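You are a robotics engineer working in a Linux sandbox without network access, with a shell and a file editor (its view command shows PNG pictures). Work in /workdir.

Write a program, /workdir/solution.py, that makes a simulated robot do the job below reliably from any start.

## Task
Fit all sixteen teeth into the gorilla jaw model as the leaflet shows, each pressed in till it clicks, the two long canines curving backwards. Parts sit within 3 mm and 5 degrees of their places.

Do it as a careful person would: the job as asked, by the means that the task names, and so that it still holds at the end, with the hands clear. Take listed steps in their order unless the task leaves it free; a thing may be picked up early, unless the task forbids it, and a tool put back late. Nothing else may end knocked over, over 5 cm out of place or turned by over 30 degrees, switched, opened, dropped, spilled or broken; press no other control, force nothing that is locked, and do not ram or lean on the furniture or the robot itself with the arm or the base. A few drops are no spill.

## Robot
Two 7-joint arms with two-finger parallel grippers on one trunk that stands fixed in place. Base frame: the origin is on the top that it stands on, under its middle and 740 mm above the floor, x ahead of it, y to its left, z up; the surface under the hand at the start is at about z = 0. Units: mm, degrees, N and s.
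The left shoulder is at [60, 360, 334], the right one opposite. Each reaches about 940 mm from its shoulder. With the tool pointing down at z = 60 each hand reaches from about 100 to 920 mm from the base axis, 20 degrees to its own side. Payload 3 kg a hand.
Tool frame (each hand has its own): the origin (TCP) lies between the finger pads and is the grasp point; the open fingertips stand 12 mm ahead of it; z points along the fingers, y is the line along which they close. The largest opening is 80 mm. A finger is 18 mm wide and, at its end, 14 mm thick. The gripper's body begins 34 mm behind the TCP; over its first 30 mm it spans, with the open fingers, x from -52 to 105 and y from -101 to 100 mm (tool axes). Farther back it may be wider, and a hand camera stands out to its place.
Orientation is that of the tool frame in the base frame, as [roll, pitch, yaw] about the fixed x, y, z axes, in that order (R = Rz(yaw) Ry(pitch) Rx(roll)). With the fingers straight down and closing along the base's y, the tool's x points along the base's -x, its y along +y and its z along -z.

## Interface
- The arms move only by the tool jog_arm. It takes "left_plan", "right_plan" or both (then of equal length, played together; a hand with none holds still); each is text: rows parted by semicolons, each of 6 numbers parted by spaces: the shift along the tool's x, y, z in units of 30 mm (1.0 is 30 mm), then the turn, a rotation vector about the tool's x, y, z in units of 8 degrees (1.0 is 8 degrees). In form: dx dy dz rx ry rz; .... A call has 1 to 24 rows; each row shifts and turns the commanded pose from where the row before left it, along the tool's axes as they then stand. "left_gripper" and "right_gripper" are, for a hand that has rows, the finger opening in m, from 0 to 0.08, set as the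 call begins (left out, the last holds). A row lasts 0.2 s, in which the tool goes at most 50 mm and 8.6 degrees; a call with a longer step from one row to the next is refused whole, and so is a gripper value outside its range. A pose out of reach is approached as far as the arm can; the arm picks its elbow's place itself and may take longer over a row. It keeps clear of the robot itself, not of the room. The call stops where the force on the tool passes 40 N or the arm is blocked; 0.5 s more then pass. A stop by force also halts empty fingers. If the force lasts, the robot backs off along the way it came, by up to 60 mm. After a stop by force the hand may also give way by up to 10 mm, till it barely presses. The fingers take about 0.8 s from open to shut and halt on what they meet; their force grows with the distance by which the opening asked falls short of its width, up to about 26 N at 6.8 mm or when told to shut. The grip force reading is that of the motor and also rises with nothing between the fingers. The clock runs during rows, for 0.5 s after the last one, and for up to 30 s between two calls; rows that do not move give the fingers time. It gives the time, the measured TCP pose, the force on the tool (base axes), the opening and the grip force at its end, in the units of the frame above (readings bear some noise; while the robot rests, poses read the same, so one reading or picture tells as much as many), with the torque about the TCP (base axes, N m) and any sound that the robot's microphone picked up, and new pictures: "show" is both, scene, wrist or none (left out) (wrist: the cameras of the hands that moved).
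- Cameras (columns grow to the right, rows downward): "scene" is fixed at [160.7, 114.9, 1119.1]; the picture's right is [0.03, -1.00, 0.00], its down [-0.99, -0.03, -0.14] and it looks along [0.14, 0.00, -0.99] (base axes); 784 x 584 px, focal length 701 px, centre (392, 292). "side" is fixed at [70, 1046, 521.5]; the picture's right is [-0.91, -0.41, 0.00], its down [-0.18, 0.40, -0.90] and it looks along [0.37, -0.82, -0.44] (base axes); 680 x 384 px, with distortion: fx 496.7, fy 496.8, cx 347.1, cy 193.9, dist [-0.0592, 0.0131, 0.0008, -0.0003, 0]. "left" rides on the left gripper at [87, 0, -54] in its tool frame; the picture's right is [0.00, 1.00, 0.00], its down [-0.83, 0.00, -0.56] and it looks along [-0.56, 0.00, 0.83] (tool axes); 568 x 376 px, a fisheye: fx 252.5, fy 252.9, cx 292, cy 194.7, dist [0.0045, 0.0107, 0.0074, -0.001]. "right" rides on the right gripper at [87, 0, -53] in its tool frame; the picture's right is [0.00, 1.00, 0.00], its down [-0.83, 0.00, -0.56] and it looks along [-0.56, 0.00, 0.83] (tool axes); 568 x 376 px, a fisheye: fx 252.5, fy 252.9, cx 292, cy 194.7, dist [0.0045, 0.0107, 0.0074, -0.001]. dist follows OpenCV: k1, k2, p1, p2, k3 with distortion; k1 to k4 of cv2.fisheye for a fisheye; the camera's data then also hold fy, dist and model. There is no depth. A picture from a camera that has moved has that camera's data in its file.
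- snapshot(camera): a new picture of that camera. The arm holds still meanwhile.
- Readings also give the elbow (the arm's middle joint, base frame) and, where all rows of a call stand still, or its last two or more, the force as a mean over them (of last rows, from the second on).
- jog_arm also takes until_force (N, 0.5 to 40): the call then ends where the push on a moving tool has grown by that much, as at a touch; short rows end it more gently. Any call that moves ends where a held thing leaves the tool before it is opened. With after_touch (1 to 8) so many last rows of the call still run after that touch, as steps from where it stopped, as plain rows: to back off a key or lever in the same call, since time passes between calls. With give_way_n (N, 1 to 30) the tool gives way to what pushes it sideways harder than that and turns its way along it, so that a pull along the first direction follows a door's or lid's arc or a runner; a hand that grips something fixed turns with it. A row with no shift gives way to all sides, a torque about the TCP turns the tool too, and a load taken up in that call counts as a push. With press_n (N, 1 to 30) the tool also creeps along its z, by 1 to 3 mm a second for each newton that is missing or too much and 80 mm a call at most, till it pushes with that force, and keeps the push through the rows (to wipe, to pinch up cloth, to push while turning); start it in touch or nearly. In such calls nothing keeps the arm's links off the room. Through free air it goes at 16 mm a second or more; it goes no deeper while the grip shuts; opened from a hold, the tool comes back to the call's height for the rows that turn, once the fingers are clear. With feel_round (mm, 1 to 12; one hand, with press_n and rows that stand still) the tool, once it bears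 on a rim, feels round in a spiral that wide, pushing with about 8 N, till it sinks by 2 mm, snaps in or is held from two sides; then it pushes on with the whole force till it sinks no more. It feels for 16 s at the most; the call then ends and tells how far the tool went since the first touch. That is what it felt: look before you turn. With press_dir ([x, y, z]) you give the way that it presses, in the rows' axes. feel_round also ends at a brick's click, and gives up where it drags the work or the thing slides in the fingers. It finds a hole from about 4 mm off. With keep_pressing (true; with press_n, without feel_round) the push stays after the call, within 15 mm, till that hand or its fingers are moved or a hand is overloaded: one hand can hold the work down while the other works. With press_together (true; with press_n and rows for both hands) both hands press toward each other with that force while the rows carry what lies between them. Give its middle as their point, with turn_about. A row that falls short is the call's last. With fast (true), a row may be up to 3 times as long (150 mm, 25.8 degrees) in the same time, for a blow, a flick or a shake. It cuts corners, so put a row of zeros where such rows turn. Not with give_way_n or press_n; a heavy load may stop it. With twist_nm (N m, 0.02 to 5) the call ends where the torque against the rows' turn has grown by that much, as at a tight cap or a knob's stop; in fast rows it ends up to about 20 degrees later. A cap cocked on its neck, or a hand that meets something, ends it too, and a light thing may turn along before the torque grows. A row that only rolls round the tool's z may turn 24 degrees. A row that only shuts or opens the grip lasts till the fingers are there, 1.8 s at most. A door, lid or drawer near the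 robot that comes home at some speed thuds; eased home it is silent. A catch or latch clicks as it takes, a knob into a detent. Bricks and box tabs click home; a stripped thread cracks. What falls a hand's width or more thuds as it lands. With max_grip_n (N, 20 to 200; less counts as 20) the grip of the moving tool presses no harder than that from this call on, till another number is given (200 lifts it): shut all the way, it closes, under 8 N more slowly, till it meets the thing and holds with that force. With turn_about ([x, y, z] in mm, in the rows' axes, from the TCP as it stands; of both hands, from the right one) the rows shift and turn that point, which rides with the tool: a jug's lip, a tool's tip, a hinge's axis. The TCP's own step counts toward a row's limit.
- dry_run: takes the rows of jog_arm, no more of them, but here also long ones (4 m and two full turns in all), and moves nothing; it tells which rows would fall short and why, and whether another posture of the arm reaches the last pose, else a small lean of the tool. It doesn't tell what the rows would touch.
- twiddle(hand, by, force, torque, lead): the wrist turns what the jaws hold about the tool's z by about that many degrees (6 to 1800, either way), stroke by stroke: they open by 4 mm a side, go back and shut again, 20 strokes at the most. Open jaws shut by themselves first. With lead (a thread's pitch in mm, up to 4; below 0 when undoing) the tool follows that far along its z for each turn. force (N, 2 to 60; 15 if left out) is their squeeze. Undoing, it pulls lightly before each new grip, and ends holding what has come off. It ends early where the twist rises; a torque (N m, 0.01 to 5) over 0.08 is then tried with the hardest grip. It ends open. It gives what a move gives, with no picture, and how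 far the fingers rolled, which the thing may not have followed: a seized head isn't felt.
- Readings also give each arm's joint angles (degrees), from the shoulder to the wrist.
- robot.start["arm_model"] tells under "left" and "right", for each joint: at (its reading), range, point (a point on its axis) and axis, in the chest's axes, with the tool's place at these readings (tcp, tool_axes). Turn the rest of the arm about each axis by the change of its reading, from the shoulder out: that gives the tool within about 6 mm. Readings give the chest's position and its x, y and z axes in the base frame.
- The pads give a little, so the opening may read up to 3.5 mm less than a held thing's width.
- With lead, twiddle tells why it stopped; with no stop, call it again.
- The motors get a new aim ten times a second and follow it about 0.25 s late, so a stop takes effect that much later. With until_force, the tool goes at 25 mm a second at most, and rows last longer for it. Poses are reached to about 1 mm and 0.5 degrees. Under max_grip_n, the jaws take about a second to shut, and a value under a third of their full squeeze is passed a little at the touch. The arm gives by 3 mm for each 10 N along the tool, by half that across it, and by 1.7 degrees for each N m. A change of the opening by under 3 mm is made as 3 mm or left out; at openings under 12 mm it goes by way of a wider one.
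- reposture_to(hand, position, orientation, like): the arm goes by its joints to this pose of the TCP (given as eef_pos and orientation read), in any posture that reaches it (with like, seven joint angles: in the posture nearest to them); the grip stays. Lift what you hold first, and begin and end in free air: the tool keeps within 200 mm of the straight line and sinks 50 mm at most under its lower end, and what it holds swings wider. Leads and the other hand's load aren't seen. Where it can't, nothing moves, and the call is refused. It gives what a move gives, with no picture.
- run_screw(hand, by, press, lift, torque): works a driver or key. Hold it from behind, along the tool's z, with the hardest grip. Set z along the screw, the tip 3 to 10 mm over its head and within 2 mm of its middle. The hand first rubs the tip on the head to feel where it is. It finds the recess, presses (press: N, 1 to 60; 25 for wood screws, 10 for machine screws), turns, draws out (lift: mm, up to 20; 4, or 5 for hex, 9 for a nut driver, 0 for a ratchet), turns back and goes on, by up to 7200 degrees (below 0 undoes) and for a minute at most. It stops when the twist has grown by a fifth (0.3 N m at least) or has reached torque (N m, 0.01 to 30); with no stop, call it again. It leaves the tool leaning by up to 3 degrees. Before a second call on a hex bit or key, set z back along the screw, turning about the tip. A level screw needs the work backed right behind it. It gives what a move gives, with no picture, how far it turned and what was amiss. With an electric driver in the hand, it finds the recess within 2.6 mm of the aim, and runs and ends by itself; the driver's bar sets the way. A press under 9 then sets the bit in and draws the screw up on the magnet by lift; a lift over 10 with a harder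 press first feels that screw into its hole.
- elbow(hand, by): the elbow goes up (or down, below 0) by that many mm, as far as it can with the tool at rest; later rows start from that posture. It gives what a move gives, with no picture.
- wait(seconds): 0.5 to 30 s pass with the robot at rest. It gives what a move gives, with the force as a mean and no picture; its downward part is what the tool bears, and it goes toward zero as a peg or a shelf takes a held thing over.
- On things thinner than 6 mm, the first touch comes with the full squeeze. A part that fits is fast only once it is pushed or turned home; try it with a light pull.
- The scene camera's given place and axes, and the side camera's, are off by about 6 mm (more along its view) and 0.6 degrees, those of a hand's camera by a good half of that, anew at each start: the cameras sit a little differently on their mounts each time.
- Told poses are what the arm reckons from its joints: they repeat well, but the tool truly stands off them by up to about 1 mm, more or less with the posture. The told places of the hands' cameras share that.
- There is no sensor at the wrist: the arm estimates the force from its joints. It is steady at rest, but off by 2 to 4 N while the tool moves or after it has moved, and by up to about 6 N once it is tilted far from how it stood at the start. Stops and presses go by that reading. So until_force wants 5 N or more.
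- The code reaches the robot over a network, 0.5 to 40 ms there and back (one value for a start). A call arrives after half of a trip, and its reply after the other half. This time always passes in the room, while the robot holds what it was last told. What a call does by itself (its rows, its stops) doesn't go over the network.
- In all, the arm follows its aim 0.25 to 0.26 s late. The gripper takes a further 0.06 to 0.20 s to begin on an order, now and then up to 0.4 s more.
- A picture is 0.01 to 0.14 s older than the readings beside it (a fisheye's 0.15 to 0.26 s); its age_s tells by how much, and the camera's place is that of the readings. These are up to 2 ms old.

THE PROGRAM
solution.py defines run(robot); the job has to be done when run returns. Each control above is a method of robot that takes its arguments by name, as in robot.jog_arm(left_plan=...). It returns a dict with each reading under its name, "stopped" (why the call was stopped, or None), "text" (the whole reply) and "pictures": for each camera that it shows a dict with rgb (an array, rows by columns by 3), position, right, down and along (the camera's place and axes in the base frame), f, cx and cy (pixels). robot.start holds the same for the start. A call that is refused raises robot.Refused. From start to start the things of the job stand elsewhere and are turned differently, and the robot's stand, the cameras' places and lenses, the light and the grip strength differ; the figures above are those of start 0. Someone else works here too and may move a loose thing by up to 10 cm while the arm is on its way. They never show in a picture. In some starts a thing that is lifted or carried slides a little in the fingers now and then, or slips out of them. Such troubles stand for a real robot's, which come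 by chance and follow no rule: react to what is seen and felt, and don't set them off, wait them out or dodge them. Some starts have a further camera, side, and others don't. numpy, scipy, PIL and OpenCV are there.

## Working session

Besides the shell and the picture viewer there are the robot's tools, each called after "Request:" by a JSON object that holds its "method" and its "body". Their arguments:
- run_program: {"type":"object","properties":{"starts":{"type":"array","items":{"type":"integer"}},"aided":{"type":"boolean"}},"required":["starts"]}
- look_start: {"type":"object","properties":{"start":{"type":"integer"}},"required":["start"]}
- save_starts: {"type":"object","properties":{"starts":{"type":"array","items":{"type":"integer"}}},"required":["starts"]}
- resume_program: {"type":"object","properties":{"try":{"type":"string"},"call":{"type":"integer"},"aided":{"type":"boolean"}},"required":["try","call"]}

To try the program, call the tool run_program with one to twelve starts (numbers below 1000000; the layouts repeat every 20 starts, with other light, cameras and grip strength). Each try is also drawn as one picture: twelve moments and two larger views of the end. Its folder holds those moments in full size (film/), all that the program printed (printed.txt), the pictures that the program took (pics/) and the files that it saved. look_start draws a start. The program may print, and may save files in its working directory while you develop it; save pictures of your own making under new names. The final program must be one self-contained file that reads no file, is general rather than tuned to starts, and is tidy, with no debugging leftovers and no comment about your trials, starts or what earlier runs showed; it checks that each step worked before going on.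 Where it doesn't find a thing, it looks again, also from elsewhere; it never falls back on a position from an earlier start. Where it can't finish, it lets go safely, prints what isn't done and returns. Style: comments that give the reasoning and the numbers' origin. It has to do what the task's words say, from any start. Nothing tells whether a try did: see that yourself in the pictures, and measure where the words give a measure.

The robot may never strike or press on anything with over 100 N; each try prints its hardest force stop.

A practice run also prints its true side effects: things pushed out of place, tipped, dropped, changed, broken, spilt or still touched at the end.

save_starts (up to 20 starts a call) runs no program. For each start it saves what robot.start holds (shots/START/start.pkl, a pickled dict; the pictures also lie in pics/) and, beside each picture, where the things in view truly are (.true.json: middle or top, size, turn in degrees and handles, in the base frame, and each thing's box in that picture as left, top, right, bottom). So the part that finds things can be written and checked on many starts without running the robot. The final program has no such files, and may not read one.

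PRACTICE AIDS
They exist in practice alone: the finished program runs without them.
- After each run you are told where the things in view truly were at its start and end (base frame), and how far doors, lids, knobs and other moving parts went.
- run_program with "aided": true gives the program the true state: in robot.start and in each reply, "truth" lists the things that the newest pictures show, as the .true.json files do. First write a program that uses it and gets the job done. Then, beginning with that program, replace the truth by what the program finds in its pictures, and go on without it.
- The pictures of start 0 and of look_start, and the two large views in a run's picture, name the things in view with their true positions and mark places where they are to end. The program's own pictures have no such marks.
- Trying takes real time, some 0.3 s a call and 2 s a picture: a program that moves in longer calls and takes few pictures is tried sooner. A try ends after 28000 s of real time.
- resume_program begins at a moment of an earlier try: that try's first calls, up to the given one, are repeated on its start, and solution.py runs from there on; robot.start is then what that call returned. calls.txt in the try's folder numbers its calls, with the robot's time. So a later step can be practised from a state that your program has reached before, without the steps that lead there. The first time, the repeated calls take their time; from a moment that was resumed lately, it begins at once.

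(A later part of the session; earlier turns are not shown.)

```bash
cd /workdir && cat src/a_base.py src/b_models.py
```

```text
"""Fit the sixteen teeth into the gorilla jaw model.

The teeth lie on their sides and have to go in root down, between neighbours
that leave room for the fingers only across the row. So each one is moved twice:

1. A leaning hand takes it by the crown, leans the other way and stands it in a
   hole of one of the two blue racks.
2. An upright hand takes it from there, carries it to its socket and presses
   till it clicks.

A tooth that a leaning hand can't get at is first laid on a free spot. Every
grip and every insertion is aimed from a fresh picture and checked afterwards;
a tooth that is lost on the way is looked for and begun anew.

Units are mm, degrees and N. A pose is a rotation matrix R and a position p.
"""
import itertools
from contextlib import suppress
from copy import copy
from dataclasses import dataclass, replace
from functools import partial

import cv2
import numpy as np
from scipy import ndimage
from scipy.spatial import cKDTree
from scipy.spatial.transform import Rotation

# ---------------------------------------------------------------- geometry

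UP = np.array([0., 0., 1.])
DOWN = np.diag([-1., 1., -1.])  # fingers down, hand camera on the robot's side


def turn(vector):
    return cv2.Rodrigues(np.radians(np.asarray(vector, float)))[0]


def turn_of(R):
    return Rotation.from_matrix(R).as_rotvec(degrees=True)


def rx(angle):
    return turn([angle, 0, 0])


def ry(angle):
    return turn([0, angle, 0])


def rz(angle):
    return turn([0, 0, angle])


def length(vector):
    return np.linalg.norm(vector, axis=-1)


def unit(vector):
    return vector / length(vector)[..., None]


def bearing(vector):
    return np.degrees(np.arctan2(vector[1], vector[0]))


def angle_between(a, b):
    return np.degrees(np.arccos(np.clip(a @ b, -1, 1)))


def grid(*axes):
    return np.stack(np.meshgrid(*axes, indexing="ij"), -1).reshape(-1, len(axes)).astype(float)


def box_skin(low, high, step):
    """Points on the top and the four sides of a box."""
    points = grid(*[np.linspace(a, b, int(np.ceil((b - a) / step)) + 1) for a, b in zip(low, high)])
    return points[(points == high).any(1) | (points[:, :2] == low[:2]).any(1)]


class Setback(Exception):
    """A step didn't work out; the tooth in question is looked for and begun anew."""


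# ---------------------------------------------------------------- the parts

# All sizes in this section are the parts' own, measured with the hand cameras.

ORDER = ("molar", "premolar", "incisor", "canine")  # the leaflet's steps 2 to 5


def ring(z, half_x, half_y, y=0., x=0., power=2., count=24):
    """A level cross-section; a higher power makes it more square."""
    angle = np.arange(count) * 2 * np.pi / count
    c, s = np.cos(angle), np.sin(angle)
    radius = (abs(c) ** power + abs(s) ** power) ** (-1 / power)
    return np.c_[x + half_x * radius * c, y + half_y * radius * s, np.full(count, z)]


class Shape:
    """A kind of tooth as convex pieces; origin at the neck, z up the crown.

    root, crown and cusp are rows of z, half x, half y and offset y, x. The root's
    last span has the kind's colour. rests are the (tilt, roll) in which it comes
    to lie, socket the half size of its socket, waist the z where the crown is
    widest and so where the pads belong.
    """

    def __init__(self, tip, root, crown, power, rests, socket, waist, cusp=(), bent=False):
        self.tip, self.rests, self.socket, self.waist = tip, rests, np.array(socket), waist
        self.half = np.max([row[1:3] for row in crown], 0)
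        self.depth = -root[-1][0]
        root = [ring(*row, power=5.2) for row in root]
        crown = [ring(*row, power=power) for row in crown]
        pieces = [(tip, root[2:]), ("root", root[:3]), ("under", crown[:1])]
        if bent:
            pieces += [("ivory", crown[:4])] + [("ivory", crown[i:i + 2]) for i in range(3, len(crown) - 1)]
        else:
            pieces.append(("ivory", crown))
        if cusp:
            one = np.vstack([ring(*row, count=12) for row in cusp])
            pieces += [("ivory", [one * (sx, sy, 1)]) for sx in (-1, 1) for sy in ((-1, 1) if cusp[0][3] else (1,))]
        self.colours = [colour for colour, _ in pieces]
        self.vertices = np.vstack([np.vstack(rings) for _, rings in pieces])
        self.starts = np.cumsum([0] + [len(np.vstack(rings)) for _, rings in pieces])
        # Half a turn about z changes nothing, save on the bent canine.
        self.flips = (0,) if bent else (0, 180)
        # The skin at about 3 mm, for keeping clear of it.
        rings = np.array(root[::-1] + crown)
        skin = np.vstack([self.vertices, ((rings[1:] + rings[:-1]) / 2).reshape(-1, 3)])
        self.skin = skin[np.unique(np.round(skin / 3), axis=0, return_index=True)[1]]


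SHAPES = {
    "molar": Shape(
        "yellow", [(0, 8, 10.5), (-6.9, 8, 10.5), (-12, 6.4, 8.2), (-16.5, 4.4, 5.5)],
        [(0, 11.8, 13.1), (3, 13, 14.4), (9, 13, 14.5), (13, 12.3, 13.5)], 3.4,
        [(69.5, 0), (65.5, 90), (73, 45), (73, 135), (180, 0)], (8.3, 10.8), 6.5,
        cusp=[(10, 6.1, 6.7, 6.9, 6.4), (14, 5.4, 6.1, 6.9, 6.4), (16.4, 3, 2.7, 6.9, 6.4), (17.2, .6, .6, 6.9, 6.4)]),
    "premolar": Shape(
        "green", [(0, 7.5, 5.4), (-7, 7.5, 5.4), (-12, 5.8, 4.3), (-16.8, 3.8, 2.9)],
        [(0, 10.3, 9.5), (3, 11.4, 10.1), (9, 11.5, 10.3), (13.5, 11, 8.9)], 3.7,
        [(78, 0), (80, 90), (142, 0)], (7.8, 5.8), 6.5,
        cusp=[(11, 5.7, 9.8, 0, 5.9), (16, 4, 5.8, 0, 5.9), (18.5, 1.8, 2.3, 0, 5.9), (19.5, .4, .4, 0, 5.9)]),
    "incisor": Shape(
        "blue", [(0, 4.5, 5.4), (-6.8, 4.5, 5.4), (-12, 3.5, 4.2), (-16.9, 2.4, 2.8)],
        [(0, 7.2, 7.9), (3, 7.5, 8.5), (8.9, 7.9, 8.4), (11, 8, 7.4), (19, 8.1, 3.3), (22.4, 7.7, 1.2)], 3.3,
        [(94, 0), (86, 90), (116, 0)], (4.8, 5.8), 6),
    "canine": Shape(
        "red", [(0, 7.2, 8.9), (-7, 7.2, 8.9), (-16, 5.8, 6.9), (-20.8, 3.6, 4.7)],
        [(0, 11.4, 12.3), (4, 12, 13), (10.8, 11.7, 12.8, .1), (15, 10.8, 11.8, .5), (22, 8.9, 9.9, 1.8),
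         (29, 6.9, 7.7, 4), (36, 4.5, 5, 7.1), (41, 1.9, 2.4, 9.8), (42.9, .7, .5, 10.7)], 3.0,
        [(96, 90), (96, 270), (105, 0), (91, 180)], (7.8, 9.3), 6.5, bent=True),
}


@dataclass(eq=False)
class Tooth:
    kind: str
    R: np.ndarray
    p: np.ndarray
    floor: float = 0.   # height of what it lies on
    trust: float = 0.   # how good the picture was that gave this pose; about 1 from 25 cm
    failures: int = 0

    @property
    def shape(self):
        return SHAPES[self.kind]

    @property
    def middle(self):
        return self.p + self.shape.waist * self.R[:, 2]

    @property
    def tilt(self):
        return angle_between(self.R[:, 2], UP)

    def skin(self):
        return self.shape.skin @ self.R.T + self.p

    def solid(self, margin):
        """A pose and, in its frame, a box round the crown and one round the root."""
        vertices = self.shape.vertices
        parts = vertices[vertices[:, 2] >= 0], vertices[vertices[:, 2] < 0]
        boxes = np.array([[part.min(0) - margin, part.max(0) + margin] for part in parts])
        boxes[1, 1, 2] = 0
        return self.R, self.p, boxes

    def moved(self, R, p):
        return replace(self, R=R @ self.R, p=R @ self.p + p)

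    def turned(self, R, about):
        return self.moved(R, about - R @ about)


@dataclass(eq=False)
class Hole:
    """A socket or a rack hole: its place on the top, and the turn of a tooth in it."""
    kind: str
    x: float
    y: float
    yaw: float = 0.


@dataclass(eq=False)
class Fixture:
    """The jaw or a rack: something with holes that stands flat on the table."""
    yaw: float
    p: np.ndarray
    holes: list

    def place(self, points):
        return np.asarray(points, float) @ rz(self.yaw).T + self.p

    def local(self, points):
        return (points - self.p) @ rz(self.yaw)

    def covers(self, point, margin=0.):
        return (abs(self.local(point)[..., :2]) < self.HALF + margin).all(-1)

    def seated(self, hole, flip=0):
        """The tooth as it stands when it is all the way in."""
        return Tooth(hole.kind, rz(self.yaw + hole.yaw + flip), self.place([hole.x, hole.y, self.SEAT]))


class Rack(Fixture):
    HALF, TOP, SEAT = np.array([99, 51]), 27.7, 28.
    PLAY = .65  # its holes are this much wider than the sockets, each side
    PLACES = grid([-75, -25, 25, 75], [-26, 26])
    BLOCKS = np.array([[[-99, -51, 0], [99, 51, TOP]]])


class Jaw(Fixture):
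    """Origin under the middle of the black plate, y towards the rami (backwards)."""
    HALF, PLATE, TOP, SEAT = np.array([95, 130]), 10., 49.5, 51.6
    PLAY = 0.
    BLOCKS = np.array([[[-95, -130, 0], [95, 130, PLATE]],
                       [[-66, -101, 22], [-34, 76, TOP]], [[34, -101, 22], [66, 76, TOP]],  # gums
                       [[-42, -113, 22], [42, -84, TOP]],
                       [[-65, 72, PLATE], [-46, 127, 94]], [[46, 72, PLATE], [65, 127, 94]]])  # rami
    # Back to front, and the incisors from one end: then one side of each socket is still free.
    SOCKETS = ([Hole("molar", x, y) for y in (52, 21.5, -9.1) for x in (-50, 50)]
               + [Hole("premolar", x, y) for y in (-35.6, -58.1) for x in (-50, 50)]
               + [Hole("incisor", x, y) for x, y in ((-27, -97.2), (-9, -99.2), (9, -99.2), (27, -97.2))]
               + [Hole("canine", x, -84.1) for x in (-50, 50)])
```

```bash
cd /workdir && cat src/e_arm.py src/f_world.py
```

```text
# ---------------------------------------------------------------- arms

# The hand as boxes in the tool frame, mirrored in y: x from, x to, y from, y to,
# z from, z to, and the berth that each keeps. The sizes are the robot's stated
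# ones, with the outline that its cameras show of it. The fingers' y is counted
# from the pad's face.
FINGERS = np.array([[-9, 9, 0, 14.5, -8, 12.5, 1],
                    [-10, 10, 0, 21, -16, -8, 2],
                    [-11, 11, 0, 27, -34, -16, 2]], float)
HAND = np.array([[-20, 20, -102, 102, -110, -34, 3],     # body
                 [-52, -20, -17, 17, -80, -43, 3],       # block opposite the camera
                 [77, 98, -13, 13, -82, -47, 4],         # camera, in two steps
                 [98, 111, -13, 13, -82, -60, 4],
                 [20, 91, -13, 13, -100, -65, 4],        # its stalk
                 [-22, 22, -97, 97, -152, -110, 8],      # button pad and cable
                 [-46, 46, -46, 46, -290, -110, 10]], float)  # last link
CORNERS = np.array(list(itertools.product((0, 1), (2, 3), (4, 5))))
# Balls round the wrist, the forearm and the elbow: how far from the wrist to the elbow, how far
# to the inner side, where the forearm bends round the wrist's motor, and the radius with its berth.
LINK_SHARES = np.array([0, 0, .2, .25, .5, .75, 1])[:, None]
LINK_ASIDES = np.array([0, 88, 68, 0, 0, 0, 0])[:, None]
LINK_RADII = np.array([80, 65, 60, 85, 100, 90, 105])
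WRIST = 210.   # from the TCP back to the wrist's middle
TRAVEL = 145.  # TCP height for going about: a held root then clears the rami (94) and the canines


def hand_boxes(shut, gap):
    """The hand's boxes while the fingers move between two openings."""
    return np.vstack([FINGERS + np.array([0, 0, shut, gap, 0, 0, 0]) / 2, HAND])


def underside(boxes, R):
    """How far the hand, berths included, reaches below its TCP."""
    corners = boxes[:, CORNERS]
    heights = corners[..., 0] * R[2, 0] - abs(corners[..., 1] * R[2, 1]) + corners[..., 2] * R[2, 2]
    return (boxes[:, 6] - heights.min(1)).max()


def hand_room(obstacles, boxes, R, p):
    """Least room, beyond its berths, between the hand and obstacles (rows of x, y, z, radius).

    Nothing here overhangs, so where the hand has room it can also come straight down.
    """
    if underside(boxes, R) > p[2]:
        return -99.
    local = (obstacles[:, :3] - p) @ R
    near = (abs(local - (30, 0, -140)) - obstacles[:, 3:] < (110, 130, 180)).all(1)
    x, y, z = local[near].T[..., None]
    dx = np.maximum(np.maximum(boxes[:, 0] - x, x - boxes[:, 1]), 0)
    dy = np.maximum(np.maximum(boxes[:, 2] - abs(y), abs(y) - boxes[:, 3]), 0)
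    dz = np.maximum(np.maximum(boxes[:, 4] - z, z - boxes[:, 5]), 0)
    return (np.sqrt(dx * dx + dy * dy + dz * dz) - boxes[:, 6] - obstacles[near, 3:]).min(initial=20.)


def link_room(obstacles, balls):
    """The same for the wrist, the forearm and the elbow."""
    low = (balls[..., 2] - LINK_RADII).min()
    near = obstacles[obstacles[:, 2] + obstacles[:, 3] > low - 30]
    return (length(balls[..., None, :] - near[:, :3]) - LINK_RADII[:, None] - near[:, 3]).min(initial=low)


class Arm:
    """One arm: its kinematics, from the model that the robot gives, and its moves."""

    def __init__(self, robot, name, readings):
        self.robot, self.name, self.readings = robot, name, readings
        self.side = 1 if name == "left" else -1
        model = robot.start["arm_model"][name]
        chest_R, chest_p = np.array(readings["chest axes"]).T, np.array(readings["chest position"])
        self.zero = np.array(model["at"])
        self.low, self.high = np.array(model["range"]).T
        self.low[5] = -10  # folded further back, the hand comes near its own forearm
        self.points = np.array(model["point"]) @ chest_R.T + chest_p
        self.axes = unit(np.array(model["axis"]) @ chest_R.T)
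        self.cross = np.array([np.cross(np.eye(3), axis) for axis in self.axes])
        self.tcp = chest_R @ model["tcp"] + chest_p
        self.tool = Rotation.from_matrix(chest_R @ np.array(model["tool_axes"]).T).as_matrix()
        self.shoulder = self.points[0]
        self.aim = R, p = self.pose()
        self.eye = (robot.start["pictures"][name]["position"] - p) @ R  # its camera's told place, in the tool frame
        self.mount = np.zeros(6)  # how the camera truly sits, see View
        self.mat = None           # the mat's colour in the camera's first picture; later ones may not show it
        self.load = None          # the stop at which it shut on a tooth, till it opens again
        self.clicks = 0           # how many the microphone has picked up during this arm's moves
        self.balked = []          # places of the wrist to which the robot wouldn't go
        self.balks = 0            # how many of the last moves in a row were such

    def read(self, name):
        return np.array(self.readings[f"{self.name}_{name}"], float)

    def pose(self):
        return Rotation.from_euler("xyz", self.read("orientation"), degrees=True).as_matrix(), self.read("eef_pos")

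    def chain(self, q):
        """Tool poses, joint points and joint axes for many rows of joint angles."""
        angle = np.radians(q - self.zero)[..., None, None]
        steps = np.eye(3) + np.sin(angle) * self.cross + (1 - np.cos(angle)) * (self.cross @ self.cross)
        R, shift = np.tile(np.eye(3), (len(q), 1, 1)), np.zeros((len(q), 3))
        points, axes = np.empty((2, len(q), 7, 3))
        for i in range(7):
            points[:, i], axes[:, i] = R @ self.points[i] + shift, R @ self.axes[i]
            R = R @ steps[:, i]
            shift = points[:, i] - R @ self.points[i]
        return R @ self.tool, R @ self.tcp + shift, points, axes

    def balls(self, q):
        points, axes = self.chain(np.atleast_2d(q))[2:]
        return points[:, 4:5] + LINK_SHARES * (points[:, 3:4] - points[:, 4:5]) - self.side * LINK_ASIDES * axes[:, 5:6]

    def strain(self, q):
        """A posture's cost and its slope: joints near their ends, or the elbow swung aside."""
        below, above = np.exp((self.low - q) / 10), np.exp((q - self.high) / 10)
        swing = np.array([0, 0, 1, 0, .3, 0, 0]) / 70 ** 2
        return (4 * (below + above) + swing * q * q).sum(-1), .4 * (above - below) + 2 * swing * q

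    def postures(self, R, p):
        """Three first guesses for each tool pose: elbow up, and swung to either side."""
        q = np.repeat([[0., 0, 0, 130, 0, 50, 0], [-45, 25, 45, 130, -30, 40, 0],
                       [45, 25, -45, 130, 30, 40, 0]], len(p), 0)
        R, p = np.tile(R, (3, 1, 1)), np.tile(p, (3, 1))
        q[:, 0] -= self.side * bearing((p - WRIST * R[:, :, 2] - self.shoulder).T)  # the arms mirror each other
        rest = self.chain(q)[0].transpose(0, 2, 1) @ R
        roll = -self.side * np.degrees(np.arctan2(rest[:, 1, 0] - rest[:, 0, 1], rest[:, 0, 0] + rest[:, 1, 1]))
        middle = (self.low[6] + self.high[6]) / 2
        q[:, 6] = (roll - middle + 180) % 360 - 180 + middle
        return q

    def solve(self, R, p, near=None):
        """Joint angles and their strain (inf: out of reach) for many tool poses."""
        count = len(p)
        q = self.postures(R, p) if near is None else near
        R, p = np.tile(R, (len(q) // count, 1, 1)), np.tile(p, (len(q) // count, 1))
        for step in range(30):
            q = np.clip(q, self.low, self.high)
            now_R, now_p, points, axes = self.chain(q)
            error = np.hstack([(p - now_p) / 300, np.cross(now_R, R, axis=1).sum(2) / 2])
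            J = np.concatenate([np.cross(axes, now_p[:, None] - points) / 300, axes], 2)
            # The spare joint is spent on easing the strain, save in the last steps.
            ease = np.clip(-12 * self.strain(q)[1], -.15, .15) * (step < 26)
            need = error - (ease[:, None] @ J)[:, 0]
            weights = np.linalg.solve(J.transpose(0, 2, 1) @ J + 1e-3 * np.eye(6), need[..., None])
            change = np.degrees((J @ weights)[..., 0] + ease)
            q = q + change / np.maximum(1, abs(change).max(1, keepdims=True) / 20)
        # The robot's own moves want a few degrees to spare in each joint.
        good = (abs(error).max(1) < 2e-3) & (np.minimum(q - self.low, self.high - q).min(1) > 4)
        good &= (now_R * R).sum((1, 2)) > 2
        strain = np.where(good, self.strain(q)[0], np.inf).reshape(-1, count)
        best = strain.argmin(0)
        return q.reshape(-1, count, 7)[best, np.arange(count)], strain.min(0)

    def above(self, R, p):
        """The TCP's place at the height of travel, where the wrist is level with the shoulders.

        The arm can't fold it nearer its own than 345 mm; wrist and hand keep clear of the other.
        """
        other = self.shoulder * (1, -1, 1)
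        for shoulder, back, least in ((self.shoulder, WRIST, 345), (other, WRIST, 285), (other, 50, 250)):
            out = (p - back * R[..., 2] - shoulder) * (1, 1, 0)
            p = p + (np.maximum(least - length(out), 0) * (p[..., 2] < TRAVEL - 1))[..., None] * unit(out)
        return np.maximum(p, (-np.inf, -np.inf, TRAVEL))

    def note(self, reply, R, p):
        """Keep the readings and the commanded pose, from which the next rows start."""
        self.readings.update(reply)
        self.clicks += "snap" in str(reply.get("heard"))
        self.aim = self.pose() if reply["stopped"] else (R, p)
        return reply

    def confirm(self, reply):
        """A move through free air has to end where it was meant to."""
        (R, p), (aim_R, aim_p) = self.pose(), self.aim
        if reply["stopped"] or length(p - aim_p) > 4 or length(turn_of(R.T @ aim_R)) > 3:
            if not reply["stopped"]:
                self.balked.append(aim_p - WRIST * aim_R[:, 2])
                self.balks += 1
            self.aim = R, p
            raise Setback("the tooth slipped out" if self.load and not self.holding()
                          else f"the {self.name} arm didn't get to its aim")
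        self.balks = 0

    def move(self, R, p, step=30., gap=None, rest=0, **options):
        """Go straight to a pose, by step mm a row; gap sets the fingers as the move begins."""
        from_R, from_p = self.aim
        spin = turn_of(from_R.T @ R)
        count = int(max(length(p - from_p) / step, length(spin) / 6)) + 1
        rows = [np.r_[(from_R @ turn(spin * i / count)).T @ (p - from_p) / 30, spin / 8] / count
                for i in range(count)] + [np.zeros(6)] * rest
        if gap is not None:
            options[f"{self.name}_gripper"] = float(np.clip(gap, 0, 80)) / 1000
        for first in range(0, len(rows), 24):
            plan = ";".join(" ".join(f"{v:.5f}" for v in row) for row in rows[first:first + 24])
            reply = self.note(self.robot.jog_arm(**{f"{self.name}_plan": plan}, **options), R, p)
            if reply["stopped"]:
                break
        return reply

    def reach(self, R, p, **options):
        self.confirm(self.move(R, p, **options))

    def shift(self, by, **options):
        return self.move(self.aim[0], self.aim[1] + by, **options)

    def grip(self, gap):
        self.shift(np.zeros(3), gap=gap, rest=4)  # a second of still rows, for the fingers
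        return float(self.read("finger_gap"))

    def release(self, gap):
        self.grip(gap)
        self.load = None

    def holding(self):
        return self.load is not None and self.read("finger_gap") > 8  # an incisor, the thinnest, reads 14

    def look(self):
        self.readings.update(self.robot.snapshot(camera=self.name))
        (R, p), gap = self.pose(), float(self.read("finger_gap"))
        # The camera is fast to the tool, whereas its told place strays from the tool's with the posture.
        view = View(dict(self.readings["pictures"][self.name], position=p + R @ self.eye), self.mount, self.mat)
        self.mat = view.mat
        finger = hand_boxes(gap, gap)[:len(FINGERS), :6].reshape(-1, 3, 2).transpose(0, 2, 1) + [[-2, 0, -2], [2, 3, 2]]
        view.hand = [(R, p, np.vstack([finger, np.sort(finger * (1, -1, 1), 1)]))]
        if self.holding():
            view.hand.append(self.load.hold.tooth(self.load.tooth.kind, R, p).solid(1))
        return view

    def swing(self, q, pose=None):
        """Go to joint angles, in pieces so short that the robot's own way is the straight one."""
        start = self.read("joint angles")
        count = 4 * (int((abs(q - start) / [50, 50, 60, 50, 90, 60, 170]).max()) + 1)
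        way = start + np.linspace(0, 1, count + 1)[1:, None] * (q - start)
        poses = list(zip(*self.chain(way)[:2]))
        poses[-1] = pose or poses[-1]
        for last in range(3, count, 4):
            R, p = poses[last]
            angles = Rotation.from_matrix(R).as_euler("xyz", degrees=True)
            try:
                self.confirm(self.note(self.robot.reposture_to(
                    hand=self.name, position=p.tolist(), orientation=angles.tolist(), like=way[last].tolist()), R, p))
            except self.robot.Refused:  # too near the robot itself; led by rows, the arm swings its elbow aside
                for R, p in poses[last - 3:last + 1]:
                    self.reach(R, p)


# ---------------------------------------------------------------- what is where

def padded(points, radius):
    return np.c_[points, np.full(len(points), radius)]


def post(x, y, radius, height):
    return padded(grid([x], [y], np.arange(0, height, 25)), radius)


JAW_SKIN = np.vstack([box_skin(*block, 5) for block in Jaw.BLOCKS])
RACK_SKIN = box_skin(*Rack.BLOCKS[0], 5)
# The scene camera's round foot, the plate on that and the rod, which leans back; then the
# arms' bases, with the berth that the robot itself keeps round them (dry_run tells it).
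FURNITURE = np.vstack([post(0, 0, 50, 60), padded(box_skin((-70, -27, 88), (70, 27, 108), 7), 2),
                       padded(np.linspace((10, 0, 100), (-90, 0, 900), 33), 25),
                       *(post(x, y, *size) for x, *size in ((60, 104, 175), (-20, 115, 25)) for y in (-360, 360))])
WALL = padded(grid([30, 80, 130], np.arange(-800, 801, 25), [20, 60, 100]), 30)  # along the far edge, from its face


class World:
    """What the pictures have shown so far."""

    def __init__(self, jaw, racks, leaflet):
        self.jaw, self.racks, self.leaflet = jaw, racks, leaflet
        self.teeth = []    # loose ones, lying or standing
        self.strays = []   # x, y, z and radius of what may be a tooth but wasn't made out
        self.fitted = []   # sockets whose tooth has clicked
        self.span = [jaw.p[1], jaw.p[1]]  # from where to where in y the mat has been seen
        self.edge = leaflet.p[0] + Leaflet.DEPTH  # the wall is no nearer than the back of the leaflet's stand
        self.furniture, self.finder = np.vstack([FURNITURE, WALL + (self.edge, 0, 0, 0)]), Finder()

    def fitted_teeth(self):
        return [self.jaw.seated(socket) for socket in self.fitted]

    def open_sockets(self, kind):
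        return [socket for socket in self.jaw.holes if socket.kind == kind and socket not in self.fitted]

    @property
    def fixtures(self):
        return [self.jaw, *self.racks]

    def widen(self, view):
        cells = grid(np.arange(-900, 901, 15), np.arange(200, 561, 15), [0])[:, [1, 0, 2]].reshape(-1, 25, 3)
        mat = (sample(view.shows["mat"], view.project(cells)) > .9) & view.frames(cells) & (view.sight(cells) > .4)
        seen = np.r_[self.span, cells[mat.sum(1) > 5, 0, 1]]
        self.span = [seen.min(), seen.max()]

    def on_table(self, points, margin=0.):
        """On the mat and before the wall, but off the arms' bases and the camera's post."""
        x, y = points[..., 0], points[..., 1]
        return ((x > 70) & (x < self.edge + 30 - 2 * margin) & (y > self.span[0] + margin) & (y < self.span[1] - margin)
                & (np.hypot(x - 25, abs(y) - 360) > 130))

    def empty(self, fixture, without=None):
        """Its holes that have no tooth in or on them."""
        parts = np.vstack([padded(t.skin(), 12) for t in self.teeth if t is not without]
                          + [np.reshape(self.strays, (-1, 4))])
        return [hole for hole in fixture.holes if hole not in self.fitted and not (
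            length(parts[:, :3] - fixture.place([hole.x, hole.y, fixture.TOP + 6])) < parts[:, 3]).any()]

    def solids(self):
        """What may hide a tooth or a rim, for blocked()."""
        crowns = [(t.R, t.p, np.array([[np.r_[-t.shape.half, 0], np.r_[t.shape.half, 17]]]))
                  for t in self.fitted_teeth()]
        return [(rz(f.yaw), f.p, f.BLOCKS) for f in self.fixtures] + crowns

    def pale_solids(self):
        """What looks like a loose tooth and isn't: the rami, the fitted teeth, the leaflet."""
        rami = (rz(self.jaw.yaw), self.jaw.p, Jaw.BLOCKS[4:] + [[-4], [4]])
        board = (rz(self.leaflet.yaw) @ ry(30), self.leaflet.p, np.array([[[-12, -232, -30], [200, 232, 320]]]))
        return [rami, board] + [tooth.solid(2) for tooth in self.fitted_teeth()]

    def floors(self, view, pixel):
        """Heights of what a tooth at this pixel may lie on."""
        tops = {0.} if not any(f.covers(view.on_level(pixel, f.BLOCKS[0, 1, 2]), -25) for f in self.fixtures) else set()
        for fixture in self.fixtures:
            tops |= {high[2] for low, high in fixture.BLOCKS[:4]
                     if inside(fixture.local(view.on_level(pixel, high[2] + 12))[:2], low, high, 5)}
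        return sorted(tops) or [0.]

    def standing(self, view, pixel):
        """Teeth that could stand in a hole at this pixel; any kind in a hole that wasn't read."""
        guesses = []
        for fixture in self.fixtures:
            holes = [hole for hole in fixture.holes if hole not in self.fitted]
            if fixture is not self.jaw:
                unread = {tuple(place) for place in Rack.PLACES} - {(hole.x, hole.y) for hole in holes}
                holes += [Hole(kind, x, y, yaw) for x, y in unread for kind in ORDER for yaw in (0, 90)]
            seen = fixture.local(view.on_level(pixel, fixture.TOP + 12))[:2]
            guesses += [fixture.seated(hole, flip).moved(np.eye(3), proud * UP)
                        for hole in holes if length(seen - (hole.x, hole.y)) < 20
                        for flip in ((0, 180) if hole.kind == "canine" else (0,)) for proud in (0, 3, 7)]
        return guesses

    def has_room(self, tooth):
        """No tooth reaches into a fixture but by its root into a hole, and none floats beside one."""
        skin, borne = tooth.skin()[(tooth.shape.skin[:, 2] > 0) | (tooth.tilt > 30)], not tooth.floor
        for fixture in self.fixtures:
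            local = fixture.local(skin)[:, None]
            if ((local > fixture.BLOCKS[:, 0] + 4) & (local < fixture.BLOCKS[:, 1] - 4)).all(-1).any():
                return False
            borne |= any(high[2] == tooth.floor and inside(fixture.local(tooth.middle)[:2], low, high, 3)
                         for low, high in fixture.BLOCKS)
        return bool(borne)

    def obstacles(self, without=None):
        """Everything to keep clear of, as rows of x, y, z and radius."""
        teeth = [tooth for tooth in self.teeth + self.fitted_teeth() if tooth is not without]
        return np.vstack([self.furniture, padded(self.leaflet.place(Leaflet.SKIN), 6),
                          padded(self.jaw.place(JAW_SKIN), .5), np.reshape(self.strays, (-1, 4))]
                         + [padded(rack.place(RACK_SKIN), .5) for rack in self.racks]
                         + [padded(tooth.skin(), .5) for tooth in teeth])

    def take_in(self, view):
        """Bring the loose teeth up to date with a picture."""
        self.widen(view)
        solids, known = self.solids(), []
        for tooth in [t for t in self.teeth if view.frames(t.p, -30) and view.sight(t.p) > FAINT - .1]:
            plain, support = view.plain(tooth, solids), Sketch(view, tooth).support(view.evidence)[1]
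            if plain > .8 and support < .15:  # it should show and doesn't: it has been moved
                self.teeth.remove(tooth)
            elif tooth.trust > .8 * view.sight(tooth.p) * plain ** 2 and (plain <= .8 or support > .45):
                known.append(tooth)  # this picture can't better it
        found, strays = self.finder.find(view, self, known)
        for tooth in found:
            same = [t for t in self.teeth if length(t.middle - tooth.middle) < 15 and t not in known]
            if tooth.trust > .6 or all(tooth.trust > .8 * t.trust for t in same):
                tooth.failures = max([t.failures for t in same], default=0)
                self.teeth = [t for t in self.teeth if t not in same] + [tooth]
        self.strays = [s for s in self.strays if view.sight(s[:3]) < FAINT or not view.frames(s[:3], 30)
                       or blocked(view.p, s[None, :3], solids + view.hand)[0]] + strays
        self.strays = [s for s in self.strays if all(length(t.skin() - s[:3]).min() > 12 for t in self.teeth)]
        # A hole that a tooth hid from the start is of that tooth's kind.
        for rack, tooth in itertools.product(self.racks, [t for t in found if t.tilt < 30 and t.trust > .5]):
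            x, y = place = Rack.PLACES[length(Rack.PLACES - rack.local(tooth.p)[:2]).argmin()]
            if length(place - rack.local(tooth.p)[:2]) < 5 and all((h.x, h.y) != (x, y) for h in rack.holes):
                rack.holes.append(Hole(tooth.kind, x, y, round((bearing(tooth.R[:, 0]) - rack.yaw) / 90) % 2 * 90))
```

Request:
{"method": "run_program", "body": {"starts": [83,88,76,73,59,86,50,64], "aided": false}}

```text
start 83: the program ran to its end; ended at 3219 s after 1578 calls; force stops 0; side effects: none; picture: runs/034_start83/film.png
truly, at the start (base frame, mm): gorilla jaw model middle [379.0, 145.0, 47.0], turned -82.0 degrees; molar tooth middle [310.0, 297.0, 11.0], turned -34.0 degrees; incisor tooth middle [457.0, 533.0, 7.0], turned -95.0 degrees; canine tooth middle [344.0, 437.0, 11.0], turned 120.0 degrees; premolar tooth middle [482.0, 348.0, 10.0], turned -171.0 degrees; molar tooth middle [518.0, 401.0, 12.0], turned 10.0 degrees; incisor tooth middle [323.0, 383.0, 7.0], turned -75.0 degrees; molar tooth middle [486.0, 428.0, 12.0], turned -88.0 degrees; premolar tooth middle [435.0, 520.0, 10.0], turned 30.0 degrees; molar tooth middle [381.0, -253.0, 11.0], turned -152.0 degrees; premolar tooth middle [528.0, 0.0, 10.0], turned 74.0 degrees; incisor tooth middle [478.0, -198.0, 7.0], turned 106.0 degrees; molar tooth middle [477.0, -32.0, 11.0], turned -171.0 degrees; premolar tooth middle [328.0, -275.0, 10.0], turned 96.0 degrees; canine tooth middle [304.0, -166.0, 11.0], turned -50.0 degrees; molar tooth middle [490.0, -96.0, 11.0], turned -82.0 degrees
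truly, at the end (base frame, mm): gorilla jaw model middle [379.0, 145.0, 47.0], turned -82.0 degrees; molar tooth middle [408.0, 99.0, 52.0], turned -83.0 degrees; incisor tooth middle [287.0, 105.0, 55.0], turned -81.0 degrees; canine tooth middle [303.0, 85.0, 63.0], turned -84.0 degrees; premolar tooth middle [329.0, 87.0, 53.0], turned -83.0 degrees; molar tooth middle [423.0, 202.0, 52.0], turned -82.0 degrees; incisor tooth middle [280.0, 158.0, 55.0], turned 99.0 degrees; molar tooth middle [377.0, 94.0, 52.0], turned -82.0 degrees; premolar tooth middle [314.0, 186.0, 53.0], turned -82.0 degrees; molar tooth middle [393.0, 198.0, 52.0], turned -81.0 degrees; premolar tooth middle [337.0, 190.0, 53.0], turned -80.0 degrees; incisor tooth middle [280.0, 140.0, 55.0], turned 98.0 degrees; molar tooth middle [438.0, 103.0, 52.0], turned 99.0 degrees; premolar tooth middle [351.0, 91.0, 53.0], turned 97.0 degrees; canine tooth middle [289.0, 182.0, 63.0], turned -85.0 degrees; molar tooth middle [363.0, 193.0, 52.0], turned -82.0 degrees
Beginning anew: from close by, there is no room to take the molar.
Beginning anew: the left arm didn't get to its aim.
Beginning anew: from close by, there is no room to take the incisor.
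Beginning anew: the incisor isn't where it was.
Beginning anew: the tooth slipped out.
Beginning anew: from close by, there is no room to take the incisor.
All sixteen teeth have clicked home.
calls 1578 pics 207 fitted 16 cpu 825 MB 350

start 88: the program ran to its end; ended at 1690 s after 947 calls; force stops 0; side effects: none; picture: runs/034_start88/film.png
truly, at the start (base frame, mm): gorilla jaw model middle [373.0, 140.0, 47.0], turned -90.0 degrees; molar tooth middle [328.0, 551.0, 11.0], turned -46.0 degrees; incisor tooth middle [277.0, 429.0, 9.0], turned -115.0 degrees; canine tooth middle [295.0, 288.0, 11.0], turned 151.0 degrees; premolar tooth middle [239.0, 288.0, 10.0], turned 104.0 degrees; molar tooth middle [432.0, 512.0, 12.0], turned -152.0 degrees; incisor tooth middle [512.0, 293.0, 9.0], turned 174.0 degrees; molar tooth middle [294.0, 481.0, 11.0], turned 57.0 degrees; premolar tooth middle [434.0, 350.0, 10.0], turned 125.0 degrees; molar tooth middle [357.0, 12.0, 11.0], turned 130.0 degrees; premolar tooth middle [270.0, -166.0, 10.0], turned 173.0 degrees; incisor tooth middle [473.0, -180.0, 7.0], turned 59.0 degrees; molar tooth middle [475.0, -130.0, 11.0], turned 17.0 degrees; premolar tooth middle [282.0, -10.0, 10.0], turned 96.0 degrees; canine tooth middle [384.0, -87.0, 39.0], turned 6.0 degrees; molar tooth middle [377.0, -248.0, 11.0], turned 114.0 degrees
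truly, at the end (base frame, mm): gorilla jaw model middle [373.0, 140.0, 47.0], turned -90.0 degrees; molar tooth middle [394.0, 90.0, 52.0], turned 91.0 degrees; incisor tooth middle [274.0, 150.0, 55.0], turned -91.0 degrees; canine tooth middle [289.0, 190.0, 63.0], turned -94.0 degrees; premolar tooth middle [315.0, 91.0, 53.0], turned -91.0 degrees; molar tooth middle [364.0, 190.0, 52.0], turned 89.0 degrees; incisor tooth middle [276.0, 167.0, 55.0], turned -88.0 degrees; molar tooth middle [364.0, 90.0, 52.0], turned 91.0 degrees; premolar tooth middle [337.0, 91.0, 53.0], turned -91.0 degrees; molar tooth middle [394.0, 190.0, 52.0], turned -91.0 degrees; premolar tooth middle [315.0, 191.0, 53.0], turned -91.0 degrees; incisor tooth middle [276.0, 114.0, 55.0], turned 90.0 degrees; molar tooth middle [425.0, 190.0, 52.0], turned 90.0 degrees; premolar tooth middle [337.0, 191.0, 53.0], turned -90.0 degrees; canine tooth middle [289.0, 92.0, 63.0], turned -92.0 degrees; molar tooth middle [425.0, 90.0, 52.0], turned 90.0 degrees
Beginning anew: the left arm didn't get to its aim.
Beginning anew: the incisor isn't where it was.
Beginning anew: from close by, there is no room to take the incisor.
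All sixteen teeth have clicked home.
calls 947 pics 100 fitted 16 cpu 233 MB 348

start 76: the program ran to its end; ended at 1774 s after 1005 calls; force stops 0; side effects: none; picture: runs/034_start76/film.png
truly, at the start (base frame, mm): gorilla jaw model middle [354.0, -12.0, 47.0], turned 91.0 degrees; molar tooth middle [449.0, 361.0, 11.0], turned -143.0 degrees; incisor tooth middle [496.0, 250.0, 7.0], turned 134.0 degrees; canine tooth middle [248.0, 351.0, 11.0], turned -147.0 degrees; premolar tooth middle [509.0, 284.0, 10.0], turned -42.0 degrees; molar tooth middle [451.0, 112.0, 12.0], turned -42.0 degrees; incisor tooth middle [180.0, 348.0, 9.0], turned -23.0 degrees; molar tooth middle [276.0, 158.0, 12.0], turned -137.0 degrees; premolar tooth middle [481.0, 174.0, 10.0], turned -95.0 degrees; molar tooth middle [335.0, -321.0, 11.0], turned 112.0 degrees; premolar tooth middle [535.0, -183.0, 10.0], turned 55.0 degrees; incisor tooth middle [472.0, -169.0, 7.0], turned -96.0 degrees; molar tooth middle [435.0, -413.0, 11.0], turned 96.0 degrees; premolar tooth middle [295.0, -371.0, 10.0], turned -27.0 degrees; canine tooth middle [291.0, -275.0, 11.0], turned 138.0 degrees; molar tooth middle [301.0, -180.0, 11.0], turned 108.0 degrees
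truly, at the end (base frame, mm): gorilla jaw model middle [354.0, -12.0, 47.0], turned 91.0 degrees; molar tooth middle [334.0, -63.0, 52.0], turned -89.0 degrees; incisor tooth middle [453.0, -19.0, 55.0], turned -89.0 degrees; canine tooth middle [437.0, 38.0, 63.0], turned 89.0 degrees; premolar tooth middle [391.0, -62.0, 53.0], turned -89.0 degrees; molar tooth middle [364.0, -62.0, 52.0], turned -89.0 degrees; incisor tooth middle [452.0, -37.0, 55.0], turned 92.0 degrees; molar tooth middle [301.0, 37.0, 52.0], turned -88.0 degrees; premolar tooth middle [389.0, 38.0, 53.0], turned -89.0 degrees; molar tooth middle [362.0, 38.0, 52.0], turned 90.0 degrees; premolar tooth middle [413.0, -61.0, 53.0], turned -89.0 degrees; incisor tooth middle [451.0, 16.0, 55.0], turned 91.0 degrees; molar tooth middle [303.0, -63.0, 52.0], turned -88.0 degrees; premolar tooth middle [411.0, 39.0, 53.0], turned -89.0 degrees; canine tooth middle [439.0, -60.0, 63.0], turned 89.0 degrees; molar tooth middle [332.0, 37.0, 52.0], turned 91.0 degrees
Beginning anew: from close by, there is no room to take the incisor.
Beginning anew: from close by, there is no room to take the incisor.
Beginning anew: from close by, there is no room to take the incisor.
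All sixteen teeth have clicked home.
calls 1003 pics 108 fitted 16 cpu 257 MB 347

start 73: the program ran to its end; ended at 1798 s after 1021 calls; force stops 0; side effects: none; picture: runs/034_start73/film.png
truly, at the start (base frame, mm): gorilla jaw model middle [386.0, -10.0, 47.0], turned -90.0 degrees; molar tooth middle [260.0, 323.0, 11.0], turned -140.0 degrees; incisor tooth middle [466.0, 100.0, 7.0], turned 59.0 degrees; canine tooth middle [351.0, 374.0, 11.0], turned 5.0 degrees; premolar tooth middle [237.0, 152.0, 10.0], turned 23.0 degrees; molar tooth middle [342.0, 105.0, 12.0], turned -147.0 degrees; incisor tooth middle [218.0, 246.0, 9.0], turned -64.0 degrees; molar tooth middle [440.0, 336.0, 12.0], turned -121.0 degrees; premolar tooth middle [484.0, 175.0, 10.0], turned 23.0 degrees; molar tooth middle [320.0, -132.0, 11.0], turned 64.0 degrees; premolar tooth middle [473.0, -399.0, 10.0], turned -43.0 degrees; incisor tooth middle [427.0, -144.0, 7.0], turned 21.0 degrees; molar tooth middle [247.0, -328.0, 11.0], turned 11.0 degrees; premolar tooth middle [430.0, -256.0, 10.0], turned 162.0 degrees; canine tooth middle [327.0, -452.0, 11.0], turned -171.0 degrees; molar tooth middle [281.0, -228.0, 11.0], turned 3.0 degrees
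truly, at the end (base frame, mm): gorilla jaw model middle [385.0, -10.0, 47.0], turned -90.0 degrees; molar tooth middle [437.0, 40.0, 52.0], turned -91.0 degrees; incisor tooth middle [287.0, -1.0, 55.0], turned 90.0 degrees; canine tooth middle [301.0, -59.0, 63.0], turned -91.0 degrees; premolar tooth middle [350.0, 40.0, 53.0], turned -90.0 degrees; molar tooth middle [376.0, -60.0, 52.0], turned 89.0 degrees; incisor tooth middle [288.0, -37.0, 55.0], turned -90.0 degrees; molar tooth middle [407.0, 40.0, 52.0], turned -91.0 degrees; premolar tooth middle [350.0, -60.0, 53.0], turned -91.0 degrees; molar tooth middle [437.0, -60.0, 52.0], turned 90.0 degrees; premolar tooth middle [327.0, 40.0, 53.0], turned -91.0 degrees; incisor tooth middle [286.0, -19.0, 55.0], turned 89.0 degrees; molar tooth middle [376.0, 40.0, 52.0], turned 90.0 degrees; premolar tooth middle [327.0, -60.0, 53.0], turned -91.0 degrees; canine tooth middle [302.0, 39.0, 63.0], turned -93.0 degrees; molar tooth middle [407.0, -60.0, 52.0], turned 90.0 degrees
Beginning anew: from close by, there is no room to take the incisor.
Beginning anew: from close by, there is no room to take the premolar.
Beginning anew: from close by, there is no room to take the incisor.
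All sixteen teeth have clicked home.
calls 1020 pics 113 fitted 16 cpu 243 MB 347

start 59: the program ran to its end; ended at 1610 s after 905 calls; force stops 0; side effects: none; picture: runs/034_start59/film.png
truly, at the start (base frame, mm): gorilla jaw model middle [297.0, -22.0, 47.0], turned -83.0 degrees; molar tooth middle [389.0, 417.0, 11.0], turned -161.0 degrees; incisor tooth middle [358.0, 91.0, 9.0], turned 114.0 degrees; canine tooth middle [266.0, 241.0, 11.0], turned 84.0 degrees; premolar tooth middle [499.0, -76.0, 10.0], turned -97.0 degrees; molar tooth middle [295.0, 156.0, 12.0], turned 91.0 degrees; incisor tooth middle [469.0, 392.0, 9.0], turned -41.0 degrees; molar tooth middle [471.0, 159.0, 13.0], turned -113.0 degrees; premolar tooth middle [406.0, 372.0, 10.0], turned -8.0 degrees; molar tooth middle [275.0, -298.0, 11.0], turned 78.0 degrees; premolar tooth middle [280.0, -201.0, 10.0], turned -17.0 degrees; incisor tooth middle [462.0, -414.0, 7.0], turned 164.0 degrees; molar tooth middle [511.0, -30.0, 11.0], turned 87.0 degrees; premolar tooth middle [391.0, -404.0, 10.0], turned -33.0 degrees; canine tooth middle [467.0, -286.0, 11.0], turned -97.0 degrees; molar tooth middle [490.0, -162.0, 11.0], turned 108.0 degrees
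truly, at the end (base frame, mm): gorilla jaw model middle [297.0, -22.0, 47.0], turned -83.0 degrees; molar tooth middle [325.0, -68.0, 52.0], turned 98.0 degrees; incisor tooth middle [198.0, -8.0, 55.0], turned -83.0 degrees; canine tooth middle [208.0, 16.0, 63.0], turned -81.0 degrees; premolar tooth middle [233.0, 21.0, 53.0], turned 98.0 degrees; molar tooth middle [312.0, 31.0, 52.0], turned 98.0 degrees; incisor tooth middle [205.0, -60.0, 55.0], turned 97.0 degrees; molar tooth middle [282.0, 27.0, 52.0], turned 97.0 degrees; premolar tooth middle [268.0, -76.0, 53.0], turned -82.0 degrees; molar tooth middle [295.0, -72.0, 52.0], turned 97.0 degrees; premolar tooth middle [246.0, -79.0, 53.0], turned -83.0 degrees; incisor tooth middle [198.0, -25.0, 55.0], turned -83.0 degrees; molar tooth middle [355.0, -65.0, 52.0], turned 97.0 degrees; premolar tooth middle [255.0, 23.0, 53.0], turned 97.0 degrees; canine tooth middle [220.0, -81.0, 63.0], turned -84.0 degrees; molar tooth middle [342.0, 35.0, 52.0], turned -84.0 degrees
Beginning anew: from close by, there is no room to take the molar.
Beginning anew: the canine isn't where it was.
Beginning anew: the canine isn't where it was.
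Beginning anew: the canine isn't where it was.
All sixteen teeth have clicked home.
calls 904 pics 102 fitted 16 cpu 222 MB 343

start 86: the program ran to its end; ended at 1939 s after 1053 calls; force stops 1, the hardest at 40 N; side effects: none; picture: runs/034_start86/film.png
truly, at the start (base frame, mm): gorilla jaw model middle [423.0, 90.0, 47.0], turned -90.0 degrees; molar tooth middle [322.0, 315.0, 11.0], turned 43.0 degrees; incisor tooth middle [377.0, -47.0, 7.0], turned -26.0 degrees; canine tooth middle [267.0, 525.0, 11.0], turned 93.0 degrees; premolar tooth middle [388.0, 218.0, 10.0], turned -44.0 degrees; molar tooth middle [304.0, 404.0, 12.0], turned -139.0 degrees; incisor tooth middle [495.0, 299.0, 9.0], turned 34.0 degrees; molar tooth middle [418.0, 500.0, 12.0], turned 44.0 degrees; premolar tooth middle [290.0, 229.0, 10.0], turned 119.0 degrees; molar tooth middle [481.0, -198.0, 12.0], turned 155.0 degrees; premolar tooth middle [472.0, -285.0, 10.0], turned -121.0 degrees; incisor tooth middle [529.0, -51.0, 7.0], turned 1.0 degrees; molar tooth middle [535.0, -144.0, 11.0], turned 58.0 degrees; premolar tooth middle [527.0, -220.0, 10.0], turned -4.0 degrees; canine tooth middle [495.0, -27.0, 11.0], turned 59.0 degrees; molar tooth middle [322.0, -158.0, 11.0], turned 83.0 degrees
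truly, at the end (base frame, mm): gorilla jaw model middle [423.0, 90.0, 47.0], turned -90.0 degrees; molar tooth middle [475.0, 40.0, 52.0], turned 90.0 degrees; incisor tooth middle [324.0, 99.0, 55.0], turned -90.0 degrees; canine tooth middle [339.0, 139.0, 63.0], turned -89.0 degrees; premolar tooth middle [365.0, 140.0, 53.0], turned -89.0 degrees; molar tooth middle [444.0, 140.0, 52.0], turned 90.0 degrees; incisor tooth middle [324.0, 81.0, 55.0], turned -90.0 degrees; molar tooth middle [414.0, 40.0, 52.0], turned 90.0 degrees; premolar tooth middle [387.0, 140.0, 53.0], turned 90.0 degrees; molar tooth middle [444.0, 40.0, 52.0], turned 91.0 degrees; premolar tooth middle [365.0, 40.0, 53.0], turned -91.0 degrees; incisor tooth middle [326.0, 117.0, 55.0], turned 90.0 degrees; molar tooth middle [475.0, 140.0, 52.0], turned 89.0 degrees; premolar tooth middle [387.0, 40.0, 53.0], turned -91.0 degrees; canine tooth middle [339.0, 41.0, 63.0], turned -90.0 degrees; molar tooth middle [414.0, 140.0, 52.0], turned 91.0 degrees
Beginning anew: from close by, there is no room to take the incisor.
Beginning anew: from close by, there is no room to take the incisor.
Beginning anew: from close by, there is no room to take the incisor.
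Beginning anew: the canine isn't where it was.
Beginning anew: the canine isn't where it was.
All sixteen teeth have clicked home.
calls 1053 pics 120 fitted 16 cpu 274 MB 347

start 50: the program ran to its end; ended at 1799 s after 982 calls; force stops 1, the hardest at 40 N; side effects: none; picture: runs/034_start50/film.png
truly, at the start (base frame, mm): gorilla jaw model middle [306.0, 91.0, 47.0], turned -88.0 degrees; molar tooth middle [283.0, 253.0, 11.0], turned 91.0 degrees; incisor tooth middle [360.0, 230.0, 9.0], turned 74.0 degrees; canine tooth middle [510.0, 161.0, 11.0], turned 72.0 degrees; premolar tooth middle [481.0, 478.0, 10.0], turned -143.0 degrees; molar tooth middle [331.0, 491.0, 12.0], turned 40.0 degrees; incisor tooth middle [556.0, 256.0, 9.0], turned 120.0 degrees; molar tooth middle [438.0, 353.0, 12.0], turned 55.0 degrees; premolar tooth middle [267.0, 415.0, 10.0], turned 14.0 degrees; molar tooth middle [486.0, -75.0, 11.0], turned 179.0 degrees; premolar tooth middle [488.0, -284.0, 10.0], turned -142.0 degrees; incisor tooth middle [315.0, -272.0, 7.0], turned -169.0 degrees; molar tooth middle [307.0, -185.0, 11.0], turned 68.0 degrees; premolar tooth middle [348.0, -52.0, 10.0], turned -150.0 degrees; canine tooth middle [547.0, -169.0, 11.0], turned -35.0 degrees; molar tooth middle [385.0, -302.0, 11.0], turned 13.0 degrees
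truly, at the end (base frame, mm): gorilla jaw model middle [306.0, 92.0, 47.0], turned -88.0 degrees; molar tooth middle [325.0, 142.0, 52.0], turned -89.0 degrees; incisor tooth middle [209.0, 62.0, 55.0], turned -87.0 degrees; canine tooth middle [223.0, 40.0, 63.0], turned -87.0 degrees; premolar tooth middle [268.0, 141.0, 53.0], turned -88.0 degrees; molar tooth middle [298.0, 41.0, 52.0], turned 93.0 degrees; incisor tooth middle [206.0, 98.0, 55.0], turned -89.0 degrees; molar tooth middle [359.0, 43.0, 52.0], turned -88.0 degrees; premolar tooth middle [246.0, 140.0, 53.0], turned -88.0 degrees; molar tooth middle [328.0, 42.0, 52.0], turned 92.0 degrees; premolar tooth middle [271.0, 41.0, 53.0], turned -87.0 degrees; incisor tooth middle [208.0, 115.0, 55.0], turned -89.0 degrees; molar tooth middle [356.0, 143.0, 52.0], turned -89.0 degrees; premolar tooth middle [249.0, 40.0, 53.0], turned -88.0 degrees; canine tooth middle [220.0, 138.0, 63.0], turned -87.0 degrees; molar tooth middle [295.0, 141.0, 52.0], turned -89.0 degrees
Beginning anew: from close by, there is no room to take the incisor.
Beginning anew: from close by, there is no room to take the incisor.
Beginning anew: from close by, there is no room to take the incisor.
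Beginning anew: from close by, there is no room to take the premolar.
Beginning anew: from close by, there is no room to take the incisor.
Beginning anew: the canine isn't where it was.
All sixteen teeth have clicked home.
calls 982 pics 108 fitted 16 cpu 253 MB 343

start 64: the program ran to its end; ended at 4795 s after 2150 calls; force stops 0; side effects: none; picture: runs/034_start64/film.png
truly, at the start (base frame, mm): gorilla jaw model middle [359.0, 65.0, 47.0], turned 100.0 degrees; molar tooth middle [519.0, 314.0, 11.0], turned -60.0 degrees; incisor tooth middle [360.0, 239.0, 7.0], turned 144.0 degrees; canine tooth middle [358.0, 500.0, 11.0], turned -115.0 degrees; premolar tooth middle [420.0, 216.0, 10.0], turned 171.0 degrees; molar tooth middle [302.0, 456.0, 11.0], turned -170.0 degrees; incisor tooth middle [457.0, 361.0, 9.0], turned 39.0 degrees; molar tooth middle [301.0, 324.0, 12.0], turned -48.0 degrees; premolar tooth middle [524.0, 252.0, 10.0], turned 83.0 degrees; molar tooth middle [492.0, -319.0, 11.0], turned -7.0 degrees; premolar tooth middle [326.0, -275.0, 10.0], turned -105.0 degrees; incisor tooth middle [460.0, -193.0, 7.0], turned 88.0 degrees; molar tooth middle [299.0, -97.0, 11.0], turned 84.0 degrees; premolar tooth middle [479.0, -112.0, 10.0], turned 27.0 degrees; canine tooth middle [235.0, -194.0, 11.0], turned 130.0 degrees; molar tooth middle [231.0, -136.0, 11.0], turned 114.0 degrees
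truly, at the end (base frame, mm): gorilla jaw model middle [359.0, 65.0, 47.0], turned 100.0 degrees; molar tooth middle [346.0, 13.0, 52.0], turned -81.0 degrees; incisor tooth middle [458.0, 73.0, 55.0], turned -82.0 degrees; canine tooth middle [450.0, 31.0, 63.0], turned 102.0 degrees; premolar tooth middle [386.0, 121.0, 53.0], turned -80.0 degrees; molar tooth middle [360.0, 116.0, 52.0], turned -81.0 degrees; incisor tooth middle [455.0, 91.0, 55.0], turned 101.0 degrees; molar tooth middle [330.0, 111.0, 52.0], turned -80.0 degrees; premolar tooth middle [403.0, 22.0, 53.0], turned -81.0 degrees; molar tooth middle [316.0, 7.0, 52.0], turned -80.0 degrees; premolar tooth middle [425.0, 26.0, 53.0], turned 100.0 degrees; incisor tooth middle [460.0, -193.0, 7.0], turned 90.0 degrees; molar tooth middle [376.0, 18.0, 52.0], turned -80.0 degrees; premolar tooth middle [408.0, 124.0, 53.0], turned 99.0 degrees; canine tooth middle [434.0, 128.0, 63.0], turned 101.0 degrees; molar tooth middle [300.0, 106.0, 52.0], turned 99.0 degrees
Beginning anew: the molar isn't where it was.
Not done: incisor.
calls 2150 pics 310 fitted 15 cpu 905 MB 342
```

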